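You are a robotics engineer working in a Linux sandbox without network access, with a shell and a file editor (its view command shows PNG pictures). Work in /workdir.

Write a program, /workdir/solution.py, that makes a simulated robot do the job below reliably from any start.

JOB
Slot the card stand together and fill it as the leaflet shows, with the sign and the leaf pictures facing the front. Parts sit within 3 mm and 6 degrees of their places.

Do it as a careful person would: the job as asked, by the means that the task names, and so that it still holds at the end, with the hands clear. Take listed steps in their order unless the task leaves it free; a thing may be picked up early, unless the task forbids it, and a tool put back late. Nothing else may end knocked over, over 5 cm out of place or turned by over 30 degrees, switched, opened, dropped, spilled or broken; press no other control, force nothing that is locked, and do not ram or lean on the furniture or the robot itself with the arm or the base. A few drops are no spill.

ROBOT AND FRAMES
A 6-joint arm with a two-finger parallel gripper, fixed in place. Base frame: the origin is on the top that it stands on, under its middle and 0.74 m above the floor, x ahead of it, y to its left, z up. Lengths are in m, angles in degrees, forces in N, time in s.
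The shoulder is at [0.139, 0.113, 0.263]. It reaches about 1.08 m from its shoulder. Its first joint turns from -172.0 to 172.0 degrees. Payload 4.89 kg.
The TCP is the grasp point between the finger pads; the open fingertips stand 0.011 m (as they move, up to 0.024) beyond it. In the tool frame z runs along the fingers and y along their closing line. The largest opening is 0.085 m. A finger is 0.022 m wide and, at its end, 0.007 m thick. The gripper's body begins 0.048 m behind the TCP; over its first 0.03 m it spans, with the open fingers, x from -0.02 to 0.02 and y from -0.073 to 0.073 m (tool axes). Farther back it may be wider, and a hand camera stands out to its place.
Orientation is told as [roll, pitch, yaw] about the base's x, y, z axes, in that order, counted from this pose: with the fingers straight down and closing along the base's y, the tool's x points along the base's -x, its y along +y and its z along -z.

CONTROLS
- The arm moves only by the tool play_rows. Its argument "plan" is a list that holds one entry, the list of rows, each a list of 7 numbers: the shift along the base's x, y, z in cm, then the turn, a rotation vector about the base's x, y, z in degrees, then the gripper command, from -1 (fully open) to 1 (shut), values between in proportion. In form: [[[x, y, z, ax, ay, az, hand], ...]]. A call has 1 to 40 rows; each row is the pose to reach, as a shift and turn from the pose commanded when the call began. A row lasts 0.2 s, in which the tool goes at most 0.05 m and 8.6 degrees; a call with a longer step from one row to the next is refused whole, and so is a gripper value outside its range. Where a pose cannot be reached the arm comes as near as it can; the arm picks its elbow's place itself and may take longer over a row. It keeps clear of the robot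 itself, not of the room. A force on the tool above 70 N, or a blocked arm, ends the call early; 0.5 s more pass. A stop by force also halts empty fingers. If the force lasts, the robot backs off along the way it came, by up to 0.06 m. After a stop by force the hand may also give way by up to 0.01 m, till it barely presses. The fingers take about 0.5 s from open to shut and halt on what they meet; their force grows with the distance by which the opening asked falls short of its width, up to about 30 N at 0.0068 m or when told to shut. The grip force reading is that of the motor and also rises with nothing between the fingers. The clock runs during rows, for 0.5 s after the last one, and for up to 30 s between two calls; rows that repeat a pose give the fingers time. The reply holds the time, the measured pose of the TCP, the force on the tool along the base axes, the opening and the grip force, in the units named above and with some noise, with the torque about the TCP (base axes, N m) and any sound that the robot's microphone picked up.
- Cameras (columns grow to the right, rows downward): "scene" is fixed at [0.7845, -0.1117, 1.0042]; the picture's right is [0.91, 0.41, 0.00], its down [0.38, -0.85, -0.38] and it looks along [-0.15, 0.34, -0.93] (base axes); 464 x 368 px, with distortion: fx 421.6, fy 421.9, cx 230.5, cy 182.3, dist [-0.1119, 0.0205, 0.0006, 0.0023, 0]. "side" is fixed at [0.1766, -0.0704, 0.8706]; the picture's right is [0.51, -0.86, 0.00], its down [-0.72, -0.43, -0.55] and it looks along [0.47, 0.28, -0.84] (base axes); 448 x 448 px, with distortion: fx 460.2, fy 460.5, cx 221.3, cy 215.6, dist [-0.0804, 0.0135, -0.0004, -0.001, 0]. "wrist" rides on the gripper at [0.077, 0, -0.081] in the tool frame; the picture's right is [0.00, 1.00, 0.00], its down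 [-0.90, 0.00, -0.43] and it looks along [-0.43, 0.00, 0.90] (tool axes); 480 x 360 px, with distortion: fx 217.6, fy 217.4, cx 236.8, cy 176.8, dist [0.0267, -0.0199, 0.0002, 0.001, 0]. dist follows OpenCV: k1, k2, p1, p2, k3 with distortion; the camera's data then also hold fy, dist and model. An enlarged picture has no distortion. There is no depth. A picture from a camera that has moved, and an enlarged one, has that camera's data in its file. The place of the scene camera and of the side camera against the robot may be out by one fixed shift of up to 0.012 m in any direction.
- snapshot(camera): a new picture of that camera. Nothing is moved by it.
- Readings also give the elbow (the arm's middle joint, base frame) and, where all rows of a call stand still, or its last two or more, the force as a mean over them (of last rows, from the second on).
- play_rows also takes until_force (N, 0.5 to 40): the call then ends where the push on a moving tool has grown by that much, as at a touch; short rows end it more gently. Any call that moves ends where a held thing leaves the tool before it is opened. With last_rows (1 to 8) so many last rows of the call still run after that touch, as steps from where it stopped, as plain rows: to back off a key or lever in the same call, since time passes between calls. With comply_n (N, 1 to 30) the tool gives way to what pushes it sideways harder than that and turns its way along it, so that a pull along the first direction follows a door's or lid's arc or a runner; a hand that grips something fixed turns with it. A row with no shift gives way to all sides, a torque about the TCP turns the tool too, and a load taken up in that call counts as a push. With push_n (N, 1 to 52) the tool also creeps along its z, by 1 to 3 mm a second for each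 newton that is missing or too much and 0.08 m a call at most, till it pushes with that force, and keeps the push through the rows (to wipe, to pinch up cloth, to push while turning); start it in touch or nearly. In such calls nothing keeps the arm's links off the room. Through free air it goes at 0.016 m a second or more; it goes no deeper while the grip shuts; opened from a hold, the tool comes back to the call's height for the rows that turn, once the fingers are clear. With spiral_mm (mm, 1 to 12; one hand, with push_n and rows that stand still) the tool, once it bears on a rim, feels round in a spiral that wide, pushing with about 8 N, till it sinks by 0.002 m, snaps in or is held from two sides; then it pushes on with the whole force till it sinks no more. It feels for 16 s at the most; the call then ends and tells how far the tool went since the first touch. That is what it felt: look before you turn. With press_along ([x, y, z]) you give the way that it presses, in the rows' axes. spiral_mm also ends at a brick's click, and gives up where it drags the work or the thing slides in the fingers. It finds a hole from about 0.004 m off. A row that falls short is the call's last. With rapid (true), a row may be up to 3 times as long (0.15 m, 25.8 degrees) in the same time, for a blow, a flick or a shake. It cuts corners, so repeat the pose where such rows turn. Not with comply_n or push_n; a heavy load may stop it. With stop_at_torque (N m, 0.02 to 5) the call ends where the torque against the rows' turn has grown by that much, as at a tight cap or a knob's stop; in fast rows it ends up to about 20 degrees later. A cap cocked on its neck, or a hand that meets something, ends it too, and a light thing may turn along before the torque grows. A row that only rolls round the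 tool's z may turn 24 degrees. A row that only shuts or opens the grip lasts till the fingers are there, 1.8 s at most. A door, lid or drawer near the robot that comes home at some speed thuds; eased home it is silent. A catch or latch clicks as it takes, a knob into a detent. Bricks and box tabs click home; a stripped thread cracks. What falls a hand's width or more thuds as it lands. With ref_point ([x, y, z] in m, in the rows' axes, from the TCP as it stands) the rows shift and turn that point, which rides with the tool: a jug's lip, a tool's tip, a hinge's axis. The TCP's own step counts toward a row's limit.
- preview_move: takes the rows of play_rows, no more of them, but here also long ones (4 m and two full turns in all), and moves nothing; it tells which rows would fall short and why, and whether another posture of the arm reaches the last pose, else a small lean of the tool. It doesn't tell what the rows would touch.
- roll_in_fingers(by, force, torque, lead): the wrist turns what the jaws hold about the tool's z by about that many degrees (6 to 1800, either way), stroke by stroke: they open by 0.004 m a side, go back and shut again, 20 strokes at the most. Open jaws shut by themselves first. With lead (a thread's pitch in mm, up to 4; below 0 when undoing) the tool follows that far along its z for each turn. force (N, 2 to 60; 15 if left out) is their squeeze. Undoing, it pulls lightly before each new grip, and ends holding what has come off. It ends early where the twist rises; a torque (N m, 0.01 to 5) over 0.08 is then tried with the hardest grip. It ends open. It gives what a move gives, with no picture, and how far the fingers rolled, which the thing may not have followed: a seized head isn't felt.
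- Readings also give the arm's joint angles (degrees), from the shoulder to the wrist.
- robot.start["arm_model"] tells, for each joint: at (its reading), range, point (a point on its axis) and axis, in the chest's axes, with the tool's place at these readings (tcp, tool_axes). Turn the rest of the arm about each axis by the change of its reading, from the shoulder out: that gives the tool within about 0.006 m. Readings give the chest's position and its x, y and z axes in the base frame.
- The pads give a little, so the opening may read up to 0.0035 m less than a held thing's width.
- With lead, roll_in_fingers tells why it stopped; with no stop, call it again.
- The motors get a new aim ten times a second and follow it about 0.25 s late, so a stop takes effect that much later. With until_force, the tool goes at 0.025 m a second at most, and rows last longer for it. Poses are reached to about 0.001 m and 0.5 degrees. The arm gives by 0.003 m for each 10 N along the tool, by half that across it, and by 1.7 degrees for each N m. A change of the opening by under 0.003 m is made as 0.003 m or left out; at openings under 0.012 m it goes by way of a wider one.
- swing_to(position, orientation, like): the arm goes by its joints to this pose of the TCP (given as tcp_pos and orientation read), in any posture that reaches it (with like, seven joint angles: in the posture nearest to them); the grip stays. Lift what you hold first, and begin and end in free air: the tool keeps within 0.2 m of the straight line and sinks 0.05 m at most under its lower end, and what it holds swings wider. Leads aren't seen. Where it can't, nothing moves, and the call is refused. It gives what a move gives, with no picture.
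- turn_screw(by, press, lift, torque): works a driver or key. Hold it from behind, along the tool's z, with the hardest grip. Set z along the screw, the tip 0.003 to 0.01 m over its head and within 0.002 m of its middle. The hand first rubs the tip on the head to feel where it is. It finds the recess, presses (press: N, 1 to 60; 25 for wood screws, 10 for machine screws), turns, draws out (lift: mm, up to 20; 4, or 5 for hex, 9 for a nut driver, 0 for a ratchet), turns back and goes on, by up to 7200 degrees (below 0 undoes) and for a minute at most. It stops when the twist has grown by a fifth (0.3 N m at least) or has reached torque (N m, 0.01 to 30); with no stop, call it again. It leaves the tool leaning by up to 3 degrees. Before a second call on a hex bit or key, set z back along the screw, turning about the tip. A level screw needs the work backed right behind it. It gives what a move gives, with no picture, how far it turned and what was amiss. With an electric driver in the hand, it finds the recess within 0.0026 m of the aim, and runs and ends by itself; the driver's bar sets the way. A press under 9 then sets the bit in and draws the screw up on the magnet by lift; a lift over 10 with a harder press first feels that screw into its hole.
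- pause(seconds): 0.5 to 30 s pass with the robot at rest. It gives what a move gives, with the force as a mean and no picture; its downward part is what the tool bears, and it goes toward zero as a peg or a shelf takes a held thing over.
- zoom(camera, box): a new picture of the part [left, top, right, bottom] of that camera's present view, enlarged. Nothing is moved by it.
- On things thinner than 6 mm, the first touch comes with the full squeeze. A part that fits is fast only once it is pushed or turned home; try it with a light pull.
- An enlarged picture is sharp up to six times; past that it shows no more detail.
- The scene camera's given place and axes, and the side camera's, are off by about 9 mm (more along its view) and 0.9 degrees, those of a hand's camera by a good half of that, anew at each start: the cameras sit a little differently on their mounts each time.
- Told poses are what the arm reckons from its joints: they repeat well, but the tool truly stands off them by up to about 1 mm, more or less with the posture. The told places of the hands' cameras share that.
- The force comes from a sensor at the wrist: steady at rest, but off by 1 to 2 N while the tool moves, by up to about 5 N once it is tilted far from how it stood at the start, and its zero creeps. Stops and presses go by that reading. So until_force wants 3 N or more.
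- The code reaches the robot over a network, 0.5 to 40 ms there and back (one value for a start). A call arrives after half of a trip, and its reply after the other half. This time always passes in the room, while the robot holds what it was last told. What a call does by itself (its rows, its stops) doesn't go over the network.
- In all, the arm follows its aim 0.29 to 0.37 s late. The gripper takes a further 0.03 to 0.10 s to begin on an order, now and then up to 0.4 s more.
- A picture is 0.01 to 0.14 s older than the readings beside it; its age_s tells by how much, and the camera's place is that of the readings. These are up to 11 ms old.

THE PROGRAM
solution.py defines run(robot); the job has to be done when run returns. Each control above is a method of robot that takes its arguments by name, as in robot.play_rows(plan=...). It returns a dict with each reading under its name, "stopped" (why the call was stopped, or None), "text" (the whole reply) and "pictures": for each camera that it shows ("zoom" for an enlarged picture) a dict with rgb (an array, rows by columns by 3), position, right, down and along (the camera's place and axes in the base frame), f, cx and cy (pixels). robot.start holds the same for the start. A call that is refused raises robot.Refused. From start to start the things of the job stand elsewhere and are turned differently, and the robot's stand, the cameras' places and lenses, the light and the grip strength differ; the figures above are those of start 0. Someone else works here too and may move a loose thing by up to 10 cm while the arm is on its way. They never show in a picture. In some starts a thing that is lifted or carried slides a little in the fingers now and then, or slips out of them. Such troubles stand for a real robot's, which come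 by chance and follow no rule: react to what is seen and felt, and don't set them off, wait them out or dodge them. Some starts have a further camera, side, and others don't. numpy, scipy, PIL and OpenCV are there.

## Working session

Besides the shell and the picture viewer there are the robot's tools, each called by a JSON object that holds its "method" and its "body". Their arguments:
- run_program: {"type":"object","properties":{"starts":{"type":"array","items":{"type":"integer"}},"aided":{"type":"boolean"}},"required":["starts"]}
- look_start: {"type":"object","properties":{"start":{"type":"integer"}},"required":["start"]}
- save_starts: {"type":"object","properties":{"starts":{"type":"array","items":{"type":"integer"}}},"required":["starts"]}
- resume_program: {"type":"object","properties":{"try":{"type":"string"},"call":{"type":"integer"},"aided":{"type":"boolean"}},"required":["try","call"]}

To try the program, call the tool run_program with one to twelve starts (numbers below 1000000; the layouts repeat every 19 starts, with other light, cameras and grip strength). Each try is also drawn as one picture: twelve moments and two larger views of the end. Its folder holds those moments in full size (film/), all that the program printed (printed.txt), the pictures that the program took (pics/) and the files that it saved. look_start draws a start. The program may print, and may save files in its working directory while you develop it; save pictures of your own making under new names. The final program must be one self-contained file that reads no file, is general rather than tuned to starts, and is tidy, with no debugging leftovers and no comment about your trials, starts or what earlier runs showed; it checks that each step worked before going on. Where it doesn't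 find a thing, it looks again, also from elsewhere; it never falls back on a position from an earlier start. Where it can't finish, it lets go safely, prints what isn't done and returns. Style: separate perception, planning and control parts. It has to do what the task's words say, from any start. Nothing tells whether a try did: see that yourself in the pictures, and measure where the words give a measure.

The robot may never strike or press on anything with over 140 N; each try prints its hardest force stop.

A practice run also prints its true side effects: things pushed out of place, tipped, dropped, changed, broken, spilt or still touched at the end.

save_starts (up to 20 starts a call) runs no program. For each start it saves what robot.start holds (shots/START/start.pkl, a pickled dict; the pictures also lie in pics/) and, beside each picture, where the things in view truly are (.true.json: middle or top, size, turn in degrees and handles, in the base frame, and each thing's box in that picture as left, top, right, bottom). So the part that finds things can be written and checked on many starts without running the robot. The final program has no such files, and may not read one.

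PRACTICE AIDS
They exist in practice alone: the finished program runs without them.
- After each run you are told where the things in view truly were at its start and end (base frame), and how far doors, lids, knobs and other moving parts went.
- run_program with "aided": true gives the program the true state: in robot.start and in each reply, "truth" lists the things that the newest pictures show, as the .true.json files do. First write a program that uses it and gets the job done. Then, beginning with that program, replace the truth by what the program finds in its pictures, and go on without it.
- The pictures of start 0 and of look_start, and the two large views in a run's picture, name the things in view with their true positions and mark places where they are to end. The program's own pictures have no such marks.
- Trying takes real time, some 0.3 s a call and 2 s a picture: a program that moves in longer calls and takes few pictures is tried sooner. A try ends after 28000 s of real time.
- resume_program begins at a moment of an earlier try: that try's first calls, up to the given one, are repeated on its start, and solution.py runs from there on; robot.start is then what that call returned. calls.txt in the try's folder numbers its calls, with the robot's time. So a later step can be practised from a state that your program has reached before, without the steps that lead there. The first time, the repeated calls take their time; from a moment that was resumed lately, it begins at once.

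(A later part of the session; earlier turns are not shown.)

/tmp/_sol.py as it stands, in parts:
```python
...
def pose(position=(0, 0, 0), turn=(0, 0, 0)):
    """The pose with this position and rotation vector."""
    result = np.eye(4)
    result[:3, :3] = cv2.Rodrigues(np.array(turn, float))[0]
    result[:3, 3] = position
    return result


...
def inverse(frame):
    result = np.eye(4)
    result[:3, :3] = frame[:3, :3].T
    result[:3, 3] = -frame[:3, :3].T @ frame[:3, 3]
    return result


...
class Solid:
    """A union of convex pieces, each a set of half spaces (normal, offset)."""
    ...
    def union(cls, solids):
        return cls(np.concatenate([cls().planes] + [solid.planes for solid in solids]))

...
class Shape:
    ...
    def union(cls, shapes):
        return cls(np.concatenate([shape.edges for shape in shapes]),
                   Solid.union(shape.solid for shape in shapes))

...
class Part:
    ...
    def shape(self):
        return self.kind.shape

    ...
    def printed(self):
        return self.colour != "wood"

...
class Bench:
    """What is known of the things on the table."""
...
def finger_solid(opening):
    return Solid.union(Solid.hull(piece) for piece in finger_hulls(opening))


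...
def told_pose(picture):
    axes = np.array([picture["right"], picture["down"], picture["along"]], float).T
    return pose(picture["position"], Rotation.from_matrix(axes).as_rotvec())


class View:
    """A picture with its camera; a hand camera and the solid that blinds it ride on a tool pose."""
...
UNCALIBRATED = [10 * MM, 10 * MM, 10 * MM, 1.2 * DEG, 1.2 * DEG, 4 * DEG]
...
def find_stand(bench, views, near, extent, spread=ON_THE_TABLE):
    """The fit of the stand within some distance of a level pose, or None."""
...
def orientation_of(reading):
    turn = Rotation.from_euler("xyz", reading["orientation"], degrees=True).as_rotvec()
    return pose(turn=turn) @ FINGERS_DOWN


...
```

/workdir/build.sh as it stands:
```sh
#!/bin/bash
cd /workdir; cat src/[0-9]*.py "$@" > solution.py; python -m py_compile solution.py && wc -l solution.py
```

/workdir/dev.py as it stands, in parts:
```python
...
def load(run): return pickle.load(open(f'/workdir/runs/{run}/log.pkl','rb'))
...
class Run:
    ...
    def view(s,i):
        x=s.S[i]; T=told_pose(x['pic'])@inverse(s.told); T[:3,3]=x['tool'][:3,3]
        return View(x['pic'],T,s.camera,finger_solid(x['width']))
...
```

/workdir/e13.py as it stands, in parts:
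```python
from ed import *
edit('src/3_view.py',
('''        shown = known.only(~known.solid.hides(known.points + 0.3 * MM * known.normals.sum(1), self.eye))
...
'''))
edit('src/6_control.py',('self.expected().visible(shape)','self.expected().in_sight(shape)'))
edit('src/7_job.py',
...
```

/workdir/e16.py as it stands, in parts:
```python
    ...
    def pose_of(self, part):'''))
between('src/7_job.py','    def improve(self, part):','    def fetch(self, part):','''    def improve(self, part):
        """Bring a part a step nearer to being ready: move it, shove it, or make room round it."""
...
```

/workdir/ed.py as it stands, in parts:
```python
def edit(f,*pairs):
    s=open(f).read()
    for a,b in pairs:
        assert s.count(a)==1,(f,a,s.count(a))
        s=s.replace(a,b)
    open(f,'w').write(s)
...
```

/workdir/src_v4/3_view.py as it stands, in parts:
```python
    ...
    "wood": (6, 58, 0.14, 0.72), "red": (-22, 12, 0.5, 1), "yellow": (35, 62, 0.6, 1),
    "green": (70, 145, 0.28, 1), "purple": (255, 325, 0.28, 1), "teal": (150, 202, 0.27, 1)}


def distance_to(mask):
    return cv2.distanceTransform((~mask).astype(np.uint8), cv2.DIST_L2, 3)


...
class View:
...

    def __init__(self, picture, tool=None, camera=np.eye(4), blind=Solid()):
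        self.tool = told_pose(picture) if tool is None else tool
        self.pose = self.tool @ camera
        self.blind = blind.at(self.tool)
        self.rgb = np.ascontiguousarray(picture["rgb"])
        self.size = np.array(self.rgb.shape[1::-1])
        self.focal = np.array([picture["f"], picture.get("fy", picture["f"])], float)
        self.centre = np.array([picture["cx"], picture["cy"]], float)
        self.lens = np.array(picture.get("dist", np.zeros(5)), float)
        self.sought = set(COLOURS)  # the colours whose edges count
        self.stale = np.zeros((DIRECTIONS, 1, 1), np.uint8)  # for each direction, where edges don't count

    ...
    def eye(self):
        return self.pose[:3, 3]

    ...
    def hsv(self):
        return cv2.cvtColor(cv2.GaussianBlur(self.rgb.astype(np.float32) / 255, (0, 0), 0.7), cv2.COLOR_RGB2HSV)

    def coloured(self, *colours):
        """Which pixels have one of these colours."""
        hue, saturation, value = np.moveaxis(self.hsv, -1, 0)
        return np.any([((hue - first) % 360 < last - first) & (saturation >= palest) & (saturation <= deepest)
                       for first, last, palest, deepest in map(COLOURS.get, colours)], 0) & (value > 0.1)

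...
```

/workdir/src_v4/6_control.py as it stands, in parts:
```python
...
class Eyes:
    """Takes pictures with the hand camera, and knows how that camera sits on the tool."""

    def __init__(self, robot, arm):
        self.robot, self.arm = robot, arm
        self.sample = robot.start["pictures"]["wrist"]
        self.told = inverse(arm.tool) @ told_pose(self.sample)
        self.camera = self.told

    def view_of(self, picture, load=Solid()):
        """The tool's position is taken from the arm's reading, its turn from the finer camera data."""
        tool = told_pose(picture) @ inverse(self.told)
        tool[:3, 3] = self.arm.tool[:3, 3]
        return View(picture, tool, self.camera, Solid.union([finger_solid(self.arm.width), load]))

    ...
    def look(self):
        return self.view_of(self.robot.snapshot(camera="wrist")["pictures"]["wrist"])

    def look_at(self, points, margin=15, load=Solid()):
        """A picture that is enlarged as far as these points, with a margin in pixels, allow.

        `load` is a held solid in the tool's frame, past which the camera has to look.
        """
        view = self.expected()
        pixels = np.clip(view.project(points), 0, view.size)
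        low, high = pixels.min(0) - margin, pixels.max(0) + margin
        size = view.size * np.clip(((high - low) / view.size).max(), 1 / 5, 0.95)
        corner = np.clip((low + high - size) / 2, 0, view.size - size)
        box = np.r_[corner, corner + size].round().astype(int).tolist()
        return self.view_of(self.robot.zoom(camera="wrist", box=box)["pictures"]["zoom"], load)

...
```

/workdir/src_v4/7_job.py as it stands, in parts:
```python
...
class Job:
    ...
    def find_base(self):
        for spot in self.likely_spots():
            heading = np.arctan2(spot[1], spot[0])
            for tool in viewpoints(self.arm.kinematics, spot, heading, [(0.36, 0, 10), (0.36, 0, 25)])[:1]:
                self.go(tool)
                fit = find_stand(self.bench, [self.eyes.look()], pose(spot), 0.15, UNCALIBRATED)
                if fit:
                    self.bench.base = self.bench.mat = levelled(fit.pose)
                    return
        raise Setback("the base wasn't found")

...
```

```bash
cd /workdir && cat > t70.py <<'E'
from devb import *
D=pickle.load(open('/tmp/wb.pkl','rb'))
def hsv(c): return cv2.cvtColor(np.float32(c).reshape(1,1,3)/255,cv2.COLOR_RGB2HSV)[0,0]
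rows=[]
for d in D:
    s=d['start']; tool=pose(s['tcp_pos'])@orientation_of(s); p=s['pictures']['wrist']
    v=View(p,tool,inverse(tool)@told_pose(p),finger_solid(s['width']))
    m=cv2.erode((~v.open_sight).astype(np.uint8),np.ones((41,41)))>0
    g=[np.median(im[m],0) if 0 else im[m][im[m].max(1)<90].mean(0) for im in d['pics'][:2]]
    rows.append((d['st'],g,d['base']))
for st,g,b in sorted(rows,key=lambda r:99 if r[2] is None else hsv(r[2])[0])[::3]+[r for r in rows if r[0]==112]:
    w=g[0]/g[0].mean()
    print(st,g[0].round(0),w,g[-1]/g[-1].mean(),None if b is None else (b.round(),hsv(b)[:2],hsv(b/w)[:2]))
H=np.array([np.r_[hsv(b)[:2],hsv(b/(g[0]/g[0].mean()))[:2]] for _,g,b in rows if b is not None]); print(H.min(0),H.max(0),H.mean(0),H.std(0))
cv2.imwrite('pics/o.png',np.hstack([v.rgb*m[...,None]*2,v.rgb])[...,::-1])
E
python t70.py
```

```text
56 [38. 33. 31.] [1.12 0.98 0.91] [1.12 0.98 0.89] (array([226., 188., 145.]), array([31.76,  0.36], dtype=float32), array([46.11,  0.21], dtype=float32))
0 [39. 32. 26.] [1.2  0.99 0.81] [1.22 1.   0.79] (array([234., 188., 131.]), array([33.19,  0.44], dtype=float32), array([51.29,  0.18], dtype=float32))
7 [26. 25. 25.] [1.03 0.98 0.98] [1.1  0.99 0.92] (array([192., 166., 131.]), array([34.34,  0.32], dtype=float32), array([40.91,  0.28], dtype=float32))
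18 [31. 28. 26.] [1.09 0.99 0.92] [1.13 1.   0.88] (array([211., 178., 134.]), array([34.5 ,  0.37], dtype=float32), array([44.22,  0.25], dtype=float32))
42 [29. 26. 23.] [1.12 1.   0.88] [1.15 1.   0.85] (array([191., 160., 117.]), array([34.74,  0.39], dtype=float32), array([43.2 ,  0.23], dtype=float32))
39 [32. 28. 26.] [1.11 0.98 0.91] [1.16 1.   0.84] (array([179., 150., 110.]), array([34.9 ,  0.39], dtype=float32), array([47.69,  0.25], dtype=float32))
117 [35. 30. 26.] [1.15 1.   0.84] [1.18 1.01 0.8 ] (array([224., 186., 133.]), array([35.13,  0.4 ], dtype=float32), array([45.57,  0.19], dtype=float32))
108 [35. 33. 31.] [1.08 0.99 0.93] [1.14 1.   0.86] (array([199., 168., 125.]), array([35.18,  0.37], dtype=float32), array([41.29,  0.27], dtype=float32))
107 [28. 25. 23.] [1.1 1.  0.9] [1.15 1.01 0.84] (array([167., 141., 103.]), array([35.49,  0.38], dtype=float32), array([43.55,  0.25], dtype=float32))
113 [35. 32. 28.] [1.11 1.01 0.88] [1.13 1.02 0.85] (array([218., 184., 133.]), array([36.05,  0.39], dtype=float32), array([41.88,  0.23], dtype=float32))
12 [32. 31. 30.] [1.04 0.99 0.97] [1.1  1.01 0.89] (array([189., 163., 124.]), array([36.33,  0.35], dtype=float32), array([40.31,  0.3 ], dtype=float32))
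15 [36. 34. 32.] [1.06 1.01 0.93] [1.09 1.01 0.9 ] (array([232., 203., 157.]), array([36.71,  0.32], dtype=float32), array([37.77,  0.24], dtype=float32))
26 [25. 23. 20.] [1.09 1.01 0.9 ] [1.17 1.02 0.82] (array([186., 157., 111.]), array([36.79,  0.4 ], dtype=float32), array([40.31,  0.27], dtype=float32))
47 [32. 30. 27.] [1.09 1.   0.91] [1.1  1.01 0.89] (array([186., 162., 122.]), array([37.09,  0.34], dtype=float32), array([43.79,  0.21], dtype=float32))
25 [24. 22. 19.] [1.1  1.02 0.89] [1.15 1.02 0.83] (array([184., 156., 112.]), array([37.26,  0.39], dtype=float32), array([40.77,  0.24], dtype=float32))
50 [33. 30. 27.] [1.1  1.01 0.89] [1.13 1.02 0.85] (array([207., 178., 130.]), array([37.58,  0.37], dtype=float32), array([42.59,  0.22], dtype=float32))
67 [32. 32. 30.] [1.03 1.02 0.96] [1.09 1.01 0.9 ] (array([175., 153., 117.]), array([37.72,  0.33], dtype=float32), array([35.81,  0.28], dtype=float32))
1 [28. 27. 25.] [1.05 1.01 0.94] [1.1  1.02 0.88] (array([187., 164., 123.]), array([38.01,  0.34], dtype=float32), array([39.24,  0.26], dtype=float32))
17 [29. 29. 28.] [1.03 1.   0.96] [1.06 1.   0.93] (array([188., 167., 130.]), array([38.36,  0.31], dtype=float32), array([40.95,  0.26], dtype=float32))
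8 [32. 30. 27.] [1.07 1.01 0.91] [1.1  1.02 0.88] (array([201., 176., 132.]), array([38.72,  0.35], dtype=float32), array([41.23,  0.23], dtype=float32))
110 [34. 31. 28.] [1.1  1.01 0.89] [1.11 1.01 0.88] (array([214., 189., 143.]), array([38.95,  0.33], dtype=float32), array([48.64,  0.17], dtype=float32))
53 [29. 28. 25.] [1.05 1.02 0.93] [1.07 1.02 0.91] (array([205., 182., 139.]), array([39.39,  0.32], dtype=float32), array([39.76,  0.24], dtype=float32))
54 [24. 23. 21.] [1.05 1.02 0.93] [1.1  1.02 0.88] (array([185., 164., 122.]), array([39.55,  0.34], dtype=float32), array([38.34,  0.26], dtype=float32))
116 [29. 29. 26.] [1.05 1.04 0.92] [1.1  1.03 0.87] (array([206., 182., 135.]), array([39.84,  0.34], dtype=float32), array([34.61,  0.25], dtype=float32))
49 [30. 28. 23.] [1.11 1.03 0.86] [1.14 1.04 0.82] (array([197., 171., 120.]), array([40.14,  0.39], dtype=float32), array([42.86,  0.21], dtype=float32))
71 [28. 27. 24.] [1.07 1.02 0.91] [1.09 1.03 0.88] (array([199., 176., 129.]), array([40.41,  0.35], dtype=float32), array([40.55,  0.24], dtype=float32))
106 [23. 23. 21.] [1.04 1.02 0.93] [1.07 1.03 0.9 ] (array([195., 175., 131.]), array([40.95,  0.33], dtype=float32), array([38.93,  0.25], dtype=float32))
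66 [30. 31. 30.] [0.99 1.02 0.99] [1.05 1.02 0.93] (array([151., 137., 106.]), array([41.23,  0.3 ], dtype=float32), array([35.46,  0.3 ], dtype=float32))
20 [33. 33. 32.] [1.   1.01 0.99] [0.99 1.01 1.  ] (array([195., 182., 149.]), array([42.8 ,  0.24], dtype=float32), array([39.17,  0.23], dtype=float32))
36 [31. 31. 30.] [1.01 1.01 0.98] [1.02 1.02 0.97] (array([183., 170., 135.]), array([43.32,  0.26], dtype=float32), array([41.47,  0.24], dtype=float32))
14 [33. 30. 29.] [1.07 1.   0.93] [1.09 0.99 0.92] None
112 [34. 41. 42.] [0.87 1.05 1.07] [0.88 1.06 1.06] None
[31.76  0.24 34.48  0.17] [44.13  0.44 51.29  0.32] [37.62  0.34 41.75  0.24] [2.68 0.04 3.23 0.03]
```

{"method": "save_starts", "body": {"starts": [1000,1001,1002,1003,1004,1005,1006,1007,1008,1009,1010,1011,1012,1013,1014,1015,1016,1017,1018,1019]}}

```text
shots/1000: start.pkl, pics/000_scene.true.json, pics/000_wrist.true.json, pics/000_side.true.json
shots/1001: start.pkl, pics/000_scene.true.json, pics/000_wrist.true.json, pics/000_side.true.json
shots/1002: start.pkl, pics/000_scene.true.json, pics/000_wrist.true.json, pics/000_side.true.json
shots/1003: start.pkl, pics/000_scene.true.json, pics/000_wrist.true.json, pics/000_side.true.json
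shots/1004: start.pkl, pics/000_scene.true.json, pics/000_wrist.true.json, pics/000_side.true.json
shots/1005: start.pkl, pics/000_scene.true.json, pics/000_wrist.true.json, pics/000_side.true.json
shots/1006: start.pkl, pics/000_scene.true.json, pics/000_wrist.true.json, pics/000_side.true.json
shots/1007: start.pkl, pics/000_scene.true.json, pics/000_wrist.true.json, pics/000_side.true.json
shots/1008: start.pkl, pics/000_scene.true.json, pics/000_wrist.true.json, pics/000_side.true.json
shots/1009: start.pkl, pics/000_scene.true.json, pics/000_wrist.true.json, pics/000_side.true.json
shots/1010: start.pkl, pics/000_scene.true.json, pics/000_wrist.true.json, pics/000_side.true.json
shots/1011: start.pkl, pics/000_scene.true.json, pics/000_wrist.true.json, pics/000_side.true.json
shots/1012: start.pkl, pics/000_scene.true.json, pics/000_wrist.true.json, pics/000_side.true.json
shots/1013: start.pkl, pics/000_scene.true.json, pics/000_wrist.true.json, pics/000_side.true.json
shots/1014: start.pkl, pics/000_scene.true.json, pics/000_wrist.true.json, pics/000_side.true.json
shots/1015: start.pkl, pics/000_scene.true.json, pics/000_wrist.true.json, pics/000_side.true.json
shots/1016: start.pkl, pics/000_scene.true.json, pics/000_wrist.true.json, pics/000_side.true.json
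shots/1017: start.pkl, pics/000_scene.true.json, pics/000_wrist.true.json, pics/000_side.true.json
shots/1018: start.pkl, pics/000_scene.true.json, pics/000_wrist.true.json, pics/000_side.true.json
shots/1019: start.pkl, pics/000_scene.true.json, pics/000_wrist.true.json, pics/000_side.true.json
```

{"method": "save_starts", "body": {"starts": [1020,1021,1022,1023,1024,1025,1026,1027,1028,1029,1030,1031,1032,1033,1034,1035,1036,1037,1038,1039]}}

```text
shots/1020: start.pkl, pics/000_scene.true.json, pics/000_wrist.true.json, pics/000_side.true.json
shots/1021: start.pkl, pics/000_scene.true.json, pics/000_wrist.true.json, pics/000_side.true.json
shots/1022: start.pkl, pics/000_scene.true.json, pics/000_wrist.true.json, pics/000_side.true.json
shots/1023: start.pkl, pics/000_scene.true.json, pics/000_wrist.true.json, pics/000_side.true.json
shots/1024: start.pkl, pics/000_scene.true.json, pics/000_wrist.true.json, pics/000_side.true.json
shots/1025: start.pkl, pics/000_scene.true.json, pics/000_wrist.true.json, pics/000_side.true.json
shots/1026: start.pkl, pics/000_scene.true.json, pics/000_wrist.true.json, pics/000_side.true.json
shots/1027: start.pkl, pics/000_scene.true.json, pics/000_wrist.true.json, pics/000_side.true.json
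shots/1028: start.pkl, pics/000_scene.true.json, pics/000_wrist.true.json, pics/000_side.true.json
shots/1029: start.pkl, pics/000_scene.true.json, pics/000_wrist.true.json, pics/000_side.true.json
shots/1030: start.pkl, pics/000_scene.true.json, pics/000_wrist.true.json, pics/000_side.true.json
shots/1031: start.pkl, pics/000_scene.true.json, pics/000_wrist.true.json, pics/000_side.true.json
shots/1032: start.pkl, pics/000_scene.true.json, pics/000_wrist.true.json, pics/000_side.true.json
shots/1033: start.pkl, pics/000_scene.true.json, pics/000_wrist.true.json, pics/000_side.true.json
shots/1034: start.pkl, pics/000_scene.true.json, pics/000_wrist.true.json, pics/000_side.true.json
shots/1035: start.pkl, pics/000_scene.true.json, pics/000_wrist.true.json, pics/000_side.true.json
shots/1036: start.pkl, pics/000_scene.true.json, pics/000_wrist.true.json, pics/000_side.true.json
shots/1037: start.pkl, pics/000_scene.true.json, pics/000_wrist.true.json, pics/000_side.true.json
shots/1038: start.pkl, pics/000_scene.true.json, pics/000_wrist.true.json, pics/000_side.true.json
shots/1039: start.pkl, pics/000_scene.true.json, pics/000_wrist.true.json, pics/000_side.true.json
```

{"method": "save_starts", "body": {"starts": [1040,1041,1042,1043,1044,1045,1046,1047,1048,1049,1050,1051,1052,1053,1054,1055,1056,1057,1058,1059]}}

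```text
shots/1040: start.pkl, pics/000_scene.true.json, pics/000_wrist.true.json, pics/000_side.true.json
shots/1041: start.pkl, pics/000_scene.true.json, pics/000_wrist.true.json, pics/000_side.true.json
shots/1042: start.pkl, pics/000_scene.true.json, pics/000_wrist.true.json, pics/000_side.true.json
shots/1043: start.pkl, pics/000_scene.true.json, pics/000_wrist.true.json, pics/000_side.true.json
shots/1044: start.pkl, pics/000_scene.true.json, pics/000_wrist.true.json, pics/000_side.true.json
shots/1045: start.pkl, pics/000_scene.true.json, pics/000_wrist.true.json, pics/000_side.true.json
shots/1046: start.pkl, pics/000_scene.true.json, pics/000_wrist.true.json, pics/000_side.true.json
shots/1047: start.pkl, pics/000_scene.true.json, pics/000_wrist.true.json, pics/000_side.true.json
shots/1048: start.pkl, pics/000_scene.true.json, pics/000_wrist.true.json, pics/000_side.true.json
shots/1049: start.pkl, pics/000_scene.true.json, pics/000_wrist.true.json, pics/000_side.true.json
shots/1050: start.pkl, pics/000_scene.true.json, pics/000_wrist.true.json, pics/000_side.true.json
shots/1051: start.pkl, pics/000_scene.true.json, pics/000_wrist.true.json, pics/000_side.true.json
shots/1052: start.pkl, pics/000_scene.true.json, pics/000_wrist.true.json, pics/000_side.true.json
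shots/1053: start.pkl, pics/000_scene.true.json, pics/000_wrist.true.json, pics/000_side.true.json
shots/1054: start.pkl, pics/000_scene.true.json, pics/000_wrist.true.json, pics/000_side.true.json
shots/1055: start.pkl, pics/000_scene.true.json, pics/000_wrist.true.json, pics/000_side.true.json
shots/1056: start.pkl, pics/000_scene.true.json, pics/000_wrist.true.json, pics/000_side.true.json
shots/1057: start.pkl, pics/000_scene.true.json, pics/000_wrist.true.json, pics/000_side.true.json
shots/1058: start.pkl, pics/000_scene.true.json, pics/000_wrist.true.json, pics/000_side.true.json
shots/1059: start.pkl, pics/000_scene.true.json, pics/000_wrist.true.json, pics/000_side.true.json
```

```bash
cd /workdir && cat > t71.py <<'E'
from devb import *
D=pickle.load(open('/tmp/wb.pkl','rb'))
S={d['st']:d['start'] for d in D}
for f in glob.glob('shots/*/start.pkl'): S.setdefault(int(f.split('/')[1]),pickle.load(open(f,'rb')))
pickle.dump(S,open('/tmp/starts.pkl','wb'))
rows=[]
for st,s in S.items():
    tool=pose(s['tcp_pos'])@orientation_of(s); p=s['pictures']['wrist']
    v=View(p,tool,inverse(tool)@told_pose(p),finger_solid(s['width']))
    m=cv2.erode((~v.open_sight).astype(np.uint8),np.ones((41,41)))>0
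    im=p['rgb']; g=im[m][im[m].max(1)<90].mean(0)
    f=im.astype(np.float32); noise=np.median(abs(f-cv2.GaussianBlur(f,(0,0),1))[m])
    gr=cv2.cvtColor(f,cv2.COLOR_RGB2GRAY); sharp=np.percentile(abs(cv2.Laplacian(cv2.GaussianBlur(gr,(0,0),.5),-1)),99.5)/np.percentile(abs(cv2.Laplacian(cv2.GaussianBlur(gr,(0,0),2),-1)),99.5)
    oth=[np.log(s['pictures'][c]['rgb'].mean((0,1))/s['pictures'][c]['rgb'].mean((0,1))[1])[[0,2]] if c in s['pictures'] else [np.nan]*2 for c in('scene','side')]
    rows.append(np.r_[st,np.log(g/g[1])[[0,2]],g[1],im.mean(),noise,sharp,oth[0],oth[1]])
A=np.array(rows); print(len(A))
for j,n in enumerate(['R','B','finger','mean','noise','sharp','scR','scB','siR','siB'],1):
    B=A[np.isfinite(A[:,j])]; o=np.argsort(B[:,j]); print(n,np.median(B[:,j]).round(2),B[:,j].std().round(3),[(int(B[i,0]),round(float(B[i,j]),2)) for i in list(o[:4])+list(o[-4:])])
E
python t71.py
```

```text
152
R 0.06 0.051 [(112, -0.19), (1008, -0.1), (23, -0.04), (21, -0.04), (78, 0.15), (40, 0.15), (1025, 0.15), (0, 0.19)]
B -0.08 0.051 [(0, -0.19), (49, -0.18), (65, -0.18), (1057, -0.18), (1010, 0.02), (100, 0.03), (1034, 0.04), (1008, 0.06)]
finger 29.95 4.073 [(62, 17.78), (25, 22.36), (106, 22.63), (26, 22.77), (1027, 39.47), (1028, 40.52), (112, 40.87), (30, 41.57)]
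mean 122.67 12.915 [(62, 88.12), (19, 91.02), (1016, 99.07), (58, 99.94), (1006, 154.64), (1019, 155.68), (30, 157.7), (1027, 158.59)]
noise 0.98 0.32 [(71, 0.52), (111, 0.55), (68, 0.59), (1009, 0.59), (117, 1.68), (1018, 1.74), (43, 1.77), (61, 1.84)]
sharp 5.35 1.552 [(1002, 3.38), (108, 3.43), (19, 3.44), (50, 3.45), (15, 9.05), (58, 9.25), (43, 9.44), (1039, 9.68)]
scR 0.08 0.036 [(25, -0.01), (1035, 0.0), (1046, 0.01), (1002, 0.01), (1016, 0.18), (63, 0.2), (1025, 0.2), (1039, 0.23)]
scB -0.13 0.039 [(1016, -0.28), (33, -0.22), (70, -0.21), (1027, -0.21), (1023, -0.06), (1008, -0.06), (1034, -0.05), (2, -0.05)]
siR 0.08 0.036 [(29, -0.03), (1044, -0.02), (16, -0.02), (1008, -0.01), (1058, 0.13), (1038, 0.13), (25, 0.14), (1039, 0.15)]
siB -0.13 0.039 [(1057, -0.22), (1036, -0.21), (25, -0.2), (26, -0.19), (1034, -0.04), (1010, -0.03), (29, -0.03), (1008, -0.02)]
```

```bash
cd /workdir && cat > t72.py <<'E'
from devb import *
D=pickle.load(open('/tmp/wb.pkl','rb'))
def ch(c): return np.log(c/c[1])[[0,2]]
B=[];E={}
for d in D:
    s=d['start']; tool=pose(s['tcp_pos'])@orientation_of(s); p=s['pictures']['wrist']
    v=View(p,tool,inverse(tool)@told_pose(p),finger_solid(s['width']))
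    if d['st']==112:
        R=Run(d['run']); vv=R.view(5); d['base']=vv.rgb[120:160,230:270].reshape(-1,3).mean(0); print(d['base'])
    if d['base'] is None: continue
    B.append(np.r_[d['st'],ch(d['base'])])
    for k,im in enumerate([d['pics'][0],d['pics'][-1]]):
      for er in (21,41,61):
        m=cv2.erode((~v.open_sight).astype(np.uint8),np.ones((er,er)))>0
        px=im[m].astype(float); l=px.mean(1)
        for name,c in dict(lt90=px[px.max(1)<90].mean(0),mid=px[(l>np.percentile(l,30))&(l<np.percentile(l,70))].mean(0),hi=px[(l>np.percentile(l,60))&(l<np.percentile(l,90))].mean(0),low=px[l<np.percentile(l,60)].mean(0),med=np.median(px,0)).items():
            E.setdefault((k,er,name),[]).append(ch(c))
B=np.array(B); o=B[:,0]==112; print('base',np.exp(np.median(B[:,1:],0)),B[~o,1:].std(0)*100,(B[o,1:]-np.median(B[:,1:],0))*100)
for k,e in E.items():
    e=np.array(e); r=B[:,1:]-e; print(k,np.exp(np.median(e,0)),'res',r[~o].std(0)*100,'max',abs(r-np.median(r,0))[~o].max(0)*100,'112',(r[o][0]-np.median(r,0))*100,'slope',[round(np.polyfit(e[~o,j],B[~o,1+j],1)[0],2) for j in (0,1)])
E
python t72.py | sed 's/np.float64//g'
```

```text
[ 89.4  105.93 109.34]
base [1.15 0.76] [3.19 3.67] [[-30.61  31.21]]
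(0, 21, 'lt90') [1.06 0.92] res [2.2  2.36] max [5.28 5.83] 112 [-6.74 21.23] slope [(0.62), (0.67)]
(0, 21, 'mid') [1.06 0.92] res [2.77 2.95] max [7.23 8.47] 112 [-11.92  25.88] slope [(0.55), (0.59)]
(0, 21, 'hi') [1.09 0.88] res [2.67 3.3 ] max [5.93 7.76] 112 [-10.51  22.06] slope [(0.58), (0.56)]
(0, 21, 'low') [1.06 0.91] res [2.4  2.52] max [6.22 5.98] 112 [-6.69 20.75] slope [(0.59), (0.63)]
(0, 21, 'med') [1.06 0.91] res [3.18 4.49] max [ 9.91 15.98] 112 [-6.45 20.87] slope [(0.5), (0.42)]
(0, 41, 'lt90') [1.05 0.93] res [2.24 2.24] max [5.24 5.81] 112 [-6.06 21.15] slope [(0.61), (0.68)]
(0, 41, 'mid') [1.06 0.92] res [2.59 2.68] max [6.71 6.9 ] 112 [-9.08 23.26] slope [(0.57), (0.64)]
(0, 41, 'hi') [1.08 0.9 ] res [2.91 3.46] max [5.52 8.86] 112 [-8.59 20.28] slope [(0.54), (0.53)]
(0, 41, 'low') [1.06 0.92] res [2.39 2.49] max [5.15 5.83] 112 [-5.39 19.71] slope [(0.59), (0.63)]
(0, 41, 'med') [1.05 0.92] res [2.85 3.16] max [ 9.96 10.95] 112 [-5.74 21.17] slope [(0.54), (0.56)]
(0, 61, 'lt90') [1.05 0.93] res [2.26 2.24] max [5.16 5.74] 112 [-6.02 21.09] slope [(0.6), (0.67)]
(0, 61, 'mid') [1.06 0.92] res [2.66 2.43] max [9.13 7.16] 112 [-7.25 21.16] slope [(0.56), (0.66)]
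(0, 61, 'hi') [1.06 0.92] res [2.96 3.36] max [6.65 9.58] 112 [-8.63 20.97] slope [(0.54), (0.55)]
(0, 61, 'low') [1.06 0.92] res [2.33 2.49] max [5.36 5.76] 112 [-5.22 19.54] slope [(0.59), (0.62)]
(0, 61, 'med') [1.05 0.92] res [2.41 2.5 ] max [5.39 7.1 ] 112 [-7.81 19.4 ] slope [(0.6), (0.64)]
(1, 21, 'lt90') [1.09 0.88] res [1.51 1.69] max [3.56 4.24] 112 [-2.98 19.5 ] slope [(0.7), (0.7)]
(1, 21, 'mid') [1.07 0.9 ] res [1.71 2.07] max [3.8  5.21] 112 [-5.53 20.71] slope [(0.72), (0.72)]
(1, 21, 'hi') [1.05 0.92] res [0.91 0.98] max [4.25 3.08] 112 [-9.36 22.51] slope [(0.94), (0.99)]
(1, 21, 'low') [1.1  0.88] res [1.85 2.2 ] max [4.27 5.63] 112 [-2.33 19.28] slope [(0.66), (0.65)]
(1, 21, 'med') [1.08 0.89] res [2.89 2.47] max [15.33 12.42] 112 [-5.85 19.79] slope [(0.54), (0.67)]
(1, 41, 'lt90') [1.09 0.88] res [1.57 1.83] max [3.51 4.88] 112 [-1.86 18.96] slope [(0.68), (0.68)]
(1, 41, 'mid') [1.09 0.89] res [1.92 2.6 ] max [3.63 5.78] 112 [-3.98 18.89] slope [(0.68), (0.63)]
(1, 41, 'hi') [1.05 0.92] res [1.04 1.15] max [3.82 3.69] 112 [-9.12 22.41] slope [(0.89), (0.96)]
(1, 41, 'low') [1.1  0.87] res [1.93 2.4 ] max [4.3  6.05] 112 [-0.38 18.25] slope [(0.64), (0.62)]
(1, 41, 'med') [1.09 0.89] res [2.62 3.45] max [10.8  16.11] 112 [-2.37 19.32] slope [(0.57), (0.52)]
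(1, 61, 'lt90') [1.09 0.88] res [1.66 1.96] max [3.7  5.41] 112 [-1.68 18.96] slope [(0.67), (0.67)]
(1, 61, 'mid') [1.1  0.89] res [2.   2.75] max [3.72 5.62] 112 [-3.3 18.5] slope [(0.66), (0.61)]
(1, 61, 'hi') [1.06 0.92] res [1.28 1.55] max [3.77 4.79] 112 [-8.62 21.84] slope [(0.83), (0.85)]
(1, 61, 'low') [1.1  0.87] res [2.02 2.44] max [4.53 5.81] 112 [ 0.08 18.23] slope [(0.62), (0.61)]
(1, 61, 'med') [1.1  0.87] res [2.81 3.39] max [6.88 8.45] 112 [-1.03 17.99] slope [(0.54), (0.53)]
```

```bash
cd /workdir && cat > e18.py <<'E'
from ed import edit, between
edit('src/3_view.py',
('''"purple": (255, 325, 0.28, 1), "teal": (150, 202, 0.27, 1)}
''','''"purple": (255, 325, 0.28, 1), "teal": (150, 202, 0.27, 1)}
FINGER_TINT = np.array([1.05, 1, 0.92])  # the fingers' grey in the warm light that these colours are told for
'''),
("camera=np.eye(4), blind=Solid()):","camera=np.eye(4), blind=Solid(), gains=1):"),
('''        self.size = np.array(self.rgb.shape[1::-1])
''','''        self.gains = gains  # for red, green and blue; they take the camera's colour cast out
        self.size = np.array(self.rgb.shape[1::-1])
'''),
('''        return cv2.cvtColor(cv2.GaussianBlur(self.rgb.astype(np.float32) / 255, (0, 0), 0.7), cv2.COLOR_RGB2HSV)
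''','''        balanced = (self.rgb / 255 * self.gains).astype(np.float32)
        return cv2.cvtColor(cv2.GaussianBlur(balanced, (0, 0), 0.7), cv2.COLOR_RGB2HSV)

    def finger_grey(self):
        """The colour of the fingers' lighter parts, short of their highlights."""
        pixels = self.rgb[distance_to(self.open_sight) > 11]
        lightness = pixels.sum(1)
        low, high = np.percentile(lightness, [60, 90])
        return pixels[(lightness >= low) & (lightness <= high)].mean(0)
'''))
edit('src/6_control.py',
('''and knows how that camera sits on the tool."""''','''and knows how that camera sits on the tool and renders colours."""'''),
('''        self.camera = self.told
''','''        self.camera = self.told
        self.gains = 1
'''),
("Solid.union([finger_solid(self.arm.width), load]))","Solid.union([finger_solid(self.arm.width), load]), self.gains)"),
('''    def look_at(self, points,''','''    def look_afresh(self):
        """A picture in which the empty fingers set the white balance, for it and for those that follow."""
        view = self.look()
        grey = view.finger_grey()
        view.gains = self.gains = FINGER_TINT * grey[1] / grey
        return view

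    def look_at(self, points,'''))
edit('src/7_job.py',("[self.eyes.look()], pose(spot)","[self.eyes.look_afresh()], pose(spot)"))
E
python e18.py && cat > t73.py <<'E'
from devb import *
D=pickle.load(open('/tmp/wb.pkl','rb'))
def hsv(c): return cv2.cvtColor(np.float32(c).reshape(1,1,3)/255,cv2.COLOR_RGB2HSV)[0,0]
H=[]
for d in D:
    R=Run(d['run']); R.camera=R.told
    if d['st']==112: i=5
    elif d['base'] is None: continue
    else: 
        j=min(i for i,x in R.S.items() if x['box'] is not None); i=max(k for k,x in R.S.items() if k<j and x['cam']=='wrist')
    v=R.view(i); g=v.finger_grey(); G=FINGER_TINT*g[1]/g
    if d['st']==112:
        v.gains=G; print(G); print(find_stand(Bench(),[v],pose([.76,.23,.01]),0.15,UNCALIBRATED))
        cv2.imwrite('pics/o.png',np.hstack([v.rgb,np.clip(v.rgb*G,0,255).astype(np.uint8),v.rgb*v.coloured('wood')[...,None]])[...,::-1])
    else: H.append(np.r_[hsv(d['base'])[:2],hsv(d['base']*G)[:2]])
H=np.array(H); print(H.min(0),H.max(0),H.mean(0),H.std(0),sep='\n')
E
python t73.py
```

```text
[1.21 1.   0.93]
None
[31.76  0.24 36.17  0.31]
[44.13  0.44 41.97  0.36]
[37.62  0.34 37.72  0.34]
[2.68 0.04 0.9  0.01]
```

View /workdir/pics/o.png

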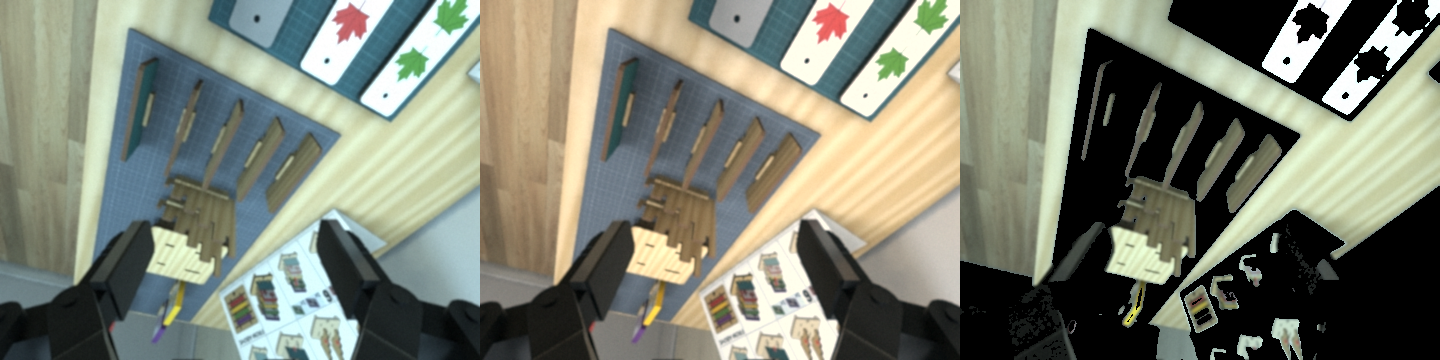

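```bash
cd /workdir && ./build.sh rec.py && cat > chk.py <<'E'
# judge tries from pasted truth is not possible offline; list setbacks per run instead
import sys,glob
for d in sorted(glob.glob(f'runs/{sys.argv[1]}_*')):
    print(d,open(d+'/printed.txt').read().replace('\n',' | ')[:300])
E
```

```text
2389 solution.py
```

{"method": "run_program", "body": {"starts": [112,1008,1027,1002,1018,1016]}}

```text
start 112: the program ran to its end; ended at 543 s after 303 calls; force stops 0; side effects: none; picture: runs/043_start112/film.png
truly, at the start (base frame, m): stand base middle [0.76, 0.231, 0.024], turned 0.0 degrees; stepped side middle [0.625, 0.208, 0.075], turned 0.0 degrees; stepped side middle [0.57, 0.208, 0.075], turned 0.0 degrees; sign rail middle [0.465, 0.082, 0.039], turned 0.0 degrees; plain rail middle [0.465, 0.142, 0.039], turned 0.0 degrees; plain rail middle [0.465, 0.202, 0.039], turned 0.0 degrees; plain rail middle [0.465, 0.262, 0.039], turned 0.0 degrees; plain rail middle [0.465, 0.322, 0.039], turned 0.0 degrees; red card box middle [1.065, 0.137, 0.048], turned 0.0 degrees; yellow card box middle [0.925, 0.267, 0.048], turned 0.0 degrees; green card box middle [0.925, 0.137, 0.048], turned 0.0 degrees; purple card box middle [1.065, 0.267, 0.048], turned 0.0 degrees
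truly, at the end (base frame, m): stand base middle [0.76, 0.23, 0.024], turned 0.0 degrees; stepped side middle [0.797, 0.237, 0.094], turned 0.0 degrees; stepped side middle [0.724, 0.237, 0.094], turned 0.0 degrees; sign rail middle [0.761, 0.184, 0.07], turned 0.0 degrees; plain rail middle [0.76, 0.21, 0.09], turned 0.0 degrees; plain rail middle [0.76, 0.236, 0.11], turned 0.0 degrees; plain rail middle [0.76, 0.262, 0.13], turned 0.0 degrees; plain rail middle [0.76, 0.288, 0.15], turned 0.0 degrees; red card box middle [0.761, 0.197, 0.119], turned 0.0 degrees; yellow card box middle [0.761, 0.223, 0.139], turned 0.0 degrees; green card box middle [0.762, 0.25, 0.159], turned 0.0 degrees; purple card box middle [0.761, 0.275, 0.179], turned 0.0 degrees
Setback: stopped in row 5: the held thing left the tool; the commanded pose is now the measured one
cpu 85 calls 304

start 1008: the program ran to its end; ended at 751 s after 322 calls; force stops 2, the hardest at 91 N; side effects: none; picture: runs/043_start1008/film.png
truly, at the start (base frame, m): stand base middle [0.76, 0.23, 0.024], turned 0.0 degrees; stepped side middle [0.625, 0.208, 0.075], turned 0.0 degrees; stepped side middle [0.57, 0.208, 0.075], turned 0.0 degrees; sign rail middle [0.465, 0.082, 0.039], turned 0.0 degrees; plain rail middle [0.465, 0.142, 0.039], turned 0.0 degrees; plain rail middle [0.465, 0.202, 0.039], turned 0.0 degrees; plain rail middle [0.465, 0.262, 0.039], turned 0.0 degrees; plain rail middle [0.465, 0.322, 0.039], turned 0.0 degrees; red card box middle [1.065, 0.137, 0.048], turned 0.0 degrees; yellow card box middle [0.925, 0.267, 0.048], turned 0.0 degrees; green card box middle [0.925, 0.137, 0.048], turned 0.0 degrees; purple card box middle [1.065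, 0.267, 0.048], turned 0.0 degrees; green leaf blotter middle [0.237, 0.373, 0.024], turned 0.0 degrees; red leaf blotter middle [0.237, 0.275, 0.024], turned 0.0 degrees; felt pad middle [0.237, 0.177, 0.024], turned 0.0 degrees; wing nut middle [0.108, 0.18, 0.019], turned 90.0 degrees
truly, at the end (base frame, m): stand base middle [0.76, 0.228, 0.024], turned 0.0 degrees; stepped side middle [0.478, 0.188, 0.078], turned -87.0 degrees; stepped side middle [0.478, 0.26, 0.078], turned -87.0 degrees; sign rail middle [0.425, 0.224, 0.054], turned -90.0 degrees; plain rail middle [0.477, 0.225, 0.094], turned -90.0 degrees; plain rail middle [0.451, 0.224, 0.074], turned -90.0 degrees; plain rail middle [0.498, 0.22, 0.121], turned -83.0 degrees; plain rail middle [0.58, 0.307, 0.039], turned 30.0 degrees; red card box middle [1.065, 0.137, 0.048], turned 0.0 degrees; yellow card box middle [0.925, 0.267, 0.048], turned 0.0 degrees; green card box middle [0.925, 0.137, 0.048], turned 0.0 degrees; purple card box middle [1.065, 0.267, 0.048], turned 0.0 degrees; green leaf blotter middle [0.237, 0.373, 0.024], turned 0.0 degrees; red leaf blotter middle [0.237, 0.275, 0.024], turned 0.0 degrees; felt pad middle [0.237, 0.177, 0.024], turned 0.0 degrees; wing nut middle [0.108, 0.18, 0.019], turned 90.0 degrees
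truly, parts that move: light switch rocker turns from -7 (shut) to 7 (open) degrees: 7 at the start, 7 to 7 on the way, 7 at the end
Setback: the plain rail 2 didn't go in
Setback: the plain rail 4 didn't go in
Setback: the plain rail 4 didn't go in
Setback: stopped in row 28: the force on the tool passed its limit at 70 N (the readings are from after the stop); the commanded pose is now the measured one
Setback: the arm fell short
Setback: the arm fell short
Setback: stopped in row 31: the force on the tool passed its limit at 91 N (the readings are from after the stop); the commanded pose is now the measured one
Setback: the arm fell short
Setback: the arm fell short
Setback: the arm fell short
Setback: the arm fell short
Setback: the arm fell short
Setback: the arm fell short
Stopped, because the stand wasn't found. Not in place: plain rail 4, red card box, yellow card box, green card box, purple card box.
cpu 181 calls 323

start 1027: the program ran to its end; ended at 833 s after 412 calls; force stops 0; side effects: none; picture: runs/043_start1027/film.png
truly, at the start (base frame, m): stand base middle [0.76, 0.231, 0.024], turned 0.0 degrees; stepped side middle [0.625, 0.208, 0.075], turned 0.0 degrees; stepped side middle [0.57, 0.208, 0.075], turned 0.0 degrees; sign rail middle [0.465, 0.082, 0.039], turned 0.0 degrees; plain rail middle [0.465, 0.142, 0.039], turned 0.0 degrees; plain rail middle [0.465, 0.202, 0.039], turned 0.0 degrees; plain rail middle [0.465, 0.262, 0.039], turned 0.0 degrees; plain rail middle [0.465, 0.322, 0.039], turned 0.0 degrees; red card box middle [1.065, 0.137, 0.048], turned 0.0 degrees; yellow card box middle [0.925, 0.267, 0.048], turned 0.0 degrees; green card box middle [0.925, 0.137, 0.048], turned 0.0 degrees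; purple card box middle [1.065, 0.267, 0.048], turned 0.0 degrees
truly, at the end (base frame, m): stand base middle [0.76, 0.231, 0.024], turned 0.0 degrees; stepped side middle [0.797, 0.238, 0.094], turned 0.0 degrees; stepped side middle [0.725, 0.238, 0.094], turned 0.0 degrees; sign rail middle [0.76, 0.184, 0.07], turned 0.0 degrees; plain rail middle [0.76, 0.21, 0.09], turned 0.0 degrees; plain rail middle [0.761, 0.236, 0.11], turned 0.0 degrees; plain rail middle [0.761, 0.263, 0.13], turned 0.0 degrees; plain rail middle [0.761, 0.289, 0.15], turned 0.0 degrees; red card box middle [0.761, 0.197, 0.119], turned 0.0 degrees; yellow card box middle [0.761, 0.223, 0.139], turned 0.0 degrees; green card box middle [0.761, 0.249, 0.159], turned 0.0 degrees; purple card box middle [0.761, 0.275, 0.179], turned 0.0 degrees
Setback: stopped in row 8: the held thing left the tool; the commanded pose is now the measured one
Setback: stopped in row 6: the held thing left the tool; the commanded pose is now the measured one
cpu 135 calls 413

start 1002: the program ran to its end; ended at 883 s after 427 calls; force stops 0; side effects: none; picture: runs/043_start1002/film.png
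truly, at the start (base frame, m): stand base middle [0.76, 0.217, 0.024], turned 1.0 degrees; stepped side middle [0.625, 0.191, 0.075], turned 1.0 degrees; stepped side middle [0.57, 0.189, 0.075], turned 1.0 degrees; sign rail middle [0.469, 0.061, 0.039], turned 1.0 degrees; plain rail middle [0.467, 0.121, 0.039], turned 1.0 degrees; plain rail middle [0.465, 0.181, 0.039], turned 1.0 degrees; plain rail middle [0.464, 0.241, 0.039], turned 1.0 degrees; plain rail middle [0.462, 0.301, 0.039], turned 1.0 degrees; red card box middle [1.067, 0.131, 0.048], turned 1.0 degrees; yellow card box middle [0.924, 0.258, 0.048], turned 1.0 degrees; green card box middle [0.927, 0.128, 0.048], turned 1.0 degrees; purple card box middle [1.064, 0.261, 0.048], turned 1.0 degrees; red leaf blotter middle [0.237, 0.275, 0.024], turned 0.0 degrees; green leaf blotter middle [0.237, 0.373, 0.024], turned 0.0 degrees; card stand leaflet middle [0.703, 0.508, 0.133], turned 3.0 degrees; felt pad middle [0.237, 0.177, 0.024], turned 0.0 degrees
truly, at the end (base frame, m): stand base middle [0.76, 0.217, 0.024], turned 2.0 degrees; stepped side middle [0.796, 0.225, 0.094], turned 2.0 degrees; stepped side middle [0.724, 0.223, 0.094], turned 2.0 degrees; sign rail middle [0.761, 0.171, 0.07], turned 2.0 degrees; plain rail middle [0.76, 0.223, 0.11], turned 2.0 degrees; plain rail middle [0.76, 0.197, 0.09], turned 2.0 degrees; plain rail middle [0.759, 0.249, 0.13], turned 2.0 degrees; plain rail middle [0.758, 0.275, 0.15], turned 2.0 degrees; red card box middle [0.762, 0.183, 0.119], turned 1.0 degrees; yellow card box middle [0.76, 0.209, 0.139], turned 2.0 degrees; green card box middle [0.76, 0.236, 0.159], turned 1.0 degrees; purple card box middle [0.758, 0.261, 0.179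], turned 1.0 degrees; red leaf blotter middle [0.237, 0.275, 0.024], turned 0.0 degrees; green leaf blotter middle [0.237, 0.373, 0.024], turned 0.0 degrees; card stand leaflet middle [0.703, 0.508, 0.133], turned 3.0 degrees; felt pad middle [0.237, 0.177, 0.024], turned 0.0 degrees
Setback: stopped in row 7: the held thing left the tool; the commanded pose is now the measured one
Setback: stopped in row 9: the held thing left the tool; the commanded pose is now the measured one
Setback: stopped in row 5: the held thing left the tool; the commanded pose is now the measured one
Setback: stopped in row 1: the held thing left the tool; the commanded pose is now the measured one
cpu 195 calls 428

start 1018: the program ran to its end; ended at 487 s after 281 calls; force stops 0; side effects: none; picture: runs/043_start1018/film.png
truly, at the start (base frame, m): stand base middle [0.625, -0.324, 0.024], turned -44.0 degrees; stepped side middle [0.512, -0.246, 0.075], turned -44.0 degrees; stepped side middle [0.473, -0.208, 0.075], turned -44.0 degrees; sign rail middle [0.31, -0.225, 0.039], turned -44.0 degrees; plain rail middle [0.351, -0.182, 0.039], turned -44.0 degrees; plain rail middle [0.393, -0.139, 0.039], turned -44.0 degrees; plain rail middle [0.435, -0.096, 0.039], turned -44.0 degrees; plain rail middle [0.477, -0.053, 0.039], turned -44.0 degrees; red card box middle [0.778, -0.603, 0.048], turned -44.0 degrees; yellow card box middle [0.768, -0.413, 0.048], turned -44.0 degrees; green card box middle [0.678, -0.506, 0.048], turned -44.0 degrees; purple card box middle [0.869, -0.51, 0.048], turned -44.0 degrees; grey project board middle [0.608, -0.341, 0.014], turned -44.0 degrees
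truly, at the end (base frame, m): stand base middle [0.625, -0.324, 0.024], turned -44.0 degrees; stepped side middle [0.656, -0.344, 0.094], turned -44.0 degrees; stepped side middle [0.604, -0.294, 0.094], turned -44.0 degrees; sign rail middle [0.593, -0.357, 0.07], turned -44.0 degrees; plain rail middle [0.611, -0.338, 0.09], turned -44.0 degrees; plain rail middle [0.629, -0.319, 0.11], turned -44.0 degrees; plain rail middle [0.647, -0.301, 0.13], turned -44.0 degrees; plain rail middle [0.666, -0.282, 0.15], turned -44.0 degrees; red card box middle [0.602, -0.347, 0.119], turned -45.0 degrees; yellow card box middle [0.62, -0.329, 0.139], turned -44.0 degrees; green card box middle [0.638, -0.31, 0.159], turned -44.0 degrees; purple card box middle [0.657, -0.292, 0.179], turned -44.0 degrees; grey project board middle [0.608, -0.341, 0.014], turned -44.0 degrees
cpu 68 calls 282

start 1016: the program ran to its end; ended at 500 s after 272 calls; force stops 0; side effects: none; picture: runs/043_start1016/film.png
truly, at the start (base frame, m): stand base middle [0.76, 0.231, 0.024], turned 0.0 degrees; stepped side middle [0.625, 0.208, 0.075], turned 0.0 degrees; stepped side middle [0.57, 0.208, 0.075], turned 0.0 degrees; sign rail middle [0.465, 0.082, 0.039], turned 0.0 degrees; plain rail middle [0.465, 0.142, 0.039], turned 0.0 degrees; plain rail middle [0.465, 0.202, 0.039], turned 0.0 degrees; plain rail middle [0.465, 0.262, 0.039], turned 0.0 degrees; plain rail middle [0.465, 0.322, 0.039], turned 0.0 degrees; red card box middle [1.065, 0.137, 0.048], turned 0.0 degrees; yellow card box middle [0.925, 0.267, 0.048], turned 0.0 degrees; green card box middle [0.925, 0.137, 0.048], turned 0.0 degrees; purple card box middle [1.065, 0.267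, 0.048], turned 0.0 degrees; felt pad middle [0.237, 0.177, 0.024], turned 0.0 degrees; red leaf blotter middle [0.237, 0.275, 0.024], turned 0.0 degrees; green leaf blotter middle [0.237, 0.373, 0.024], turned 0.0 degrees; wing nut middle [0.108, 0.18, 0.019], turned 90.0 degrees
truly, at the end (base frame, m): stand base middle [0.76, 0.23, 0.024], turned 0.0 degrees; stepped side middle [0.796, 0.238, 0.094], turned 0.0 degrees; stepped side middle [0.724, 0.238, 0.094], turned 0.0 degrees; sign rail middle [0.76, 0.184, 0.07], turned 0.0 degrees; plain rail middle [0.76, 0.21, 0.09], turned 0.0 degrees; plain rail middle [0.76, 0.236, 0.11], turned 0.0 degrees; plain rail middle [0.76, 0.263, 0.13], turned 0.0 degrees; plain rail middle [0.76, 0.289, 0.15], turned 0.0 degrees; red card box middle [0.76, 0.196, 0.119], turned 0.0 degrees; yellow card box middle [0.76, 0.223, 0.139], turned 0.0 degrees; green card box middle [0.76, 0.25, 0.159], turned 0.0 degrees; purple card box middle [0.761, 0.276, 0.179], turned 0.0 degrees; felt pad middle [0.237, 0.177, 0.024], turned 0.0 degrees; red leaf blotter middle [0.237, 0.275, 0.024], turned 0.0 degrees; green leaf blotter middle [0.237, 0.373, 0.024], turned 0.0 degrees; wing nut middle [0.108, 0.18, 0.019], turned 90.0 degrees
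cpu 67 calls 273
```

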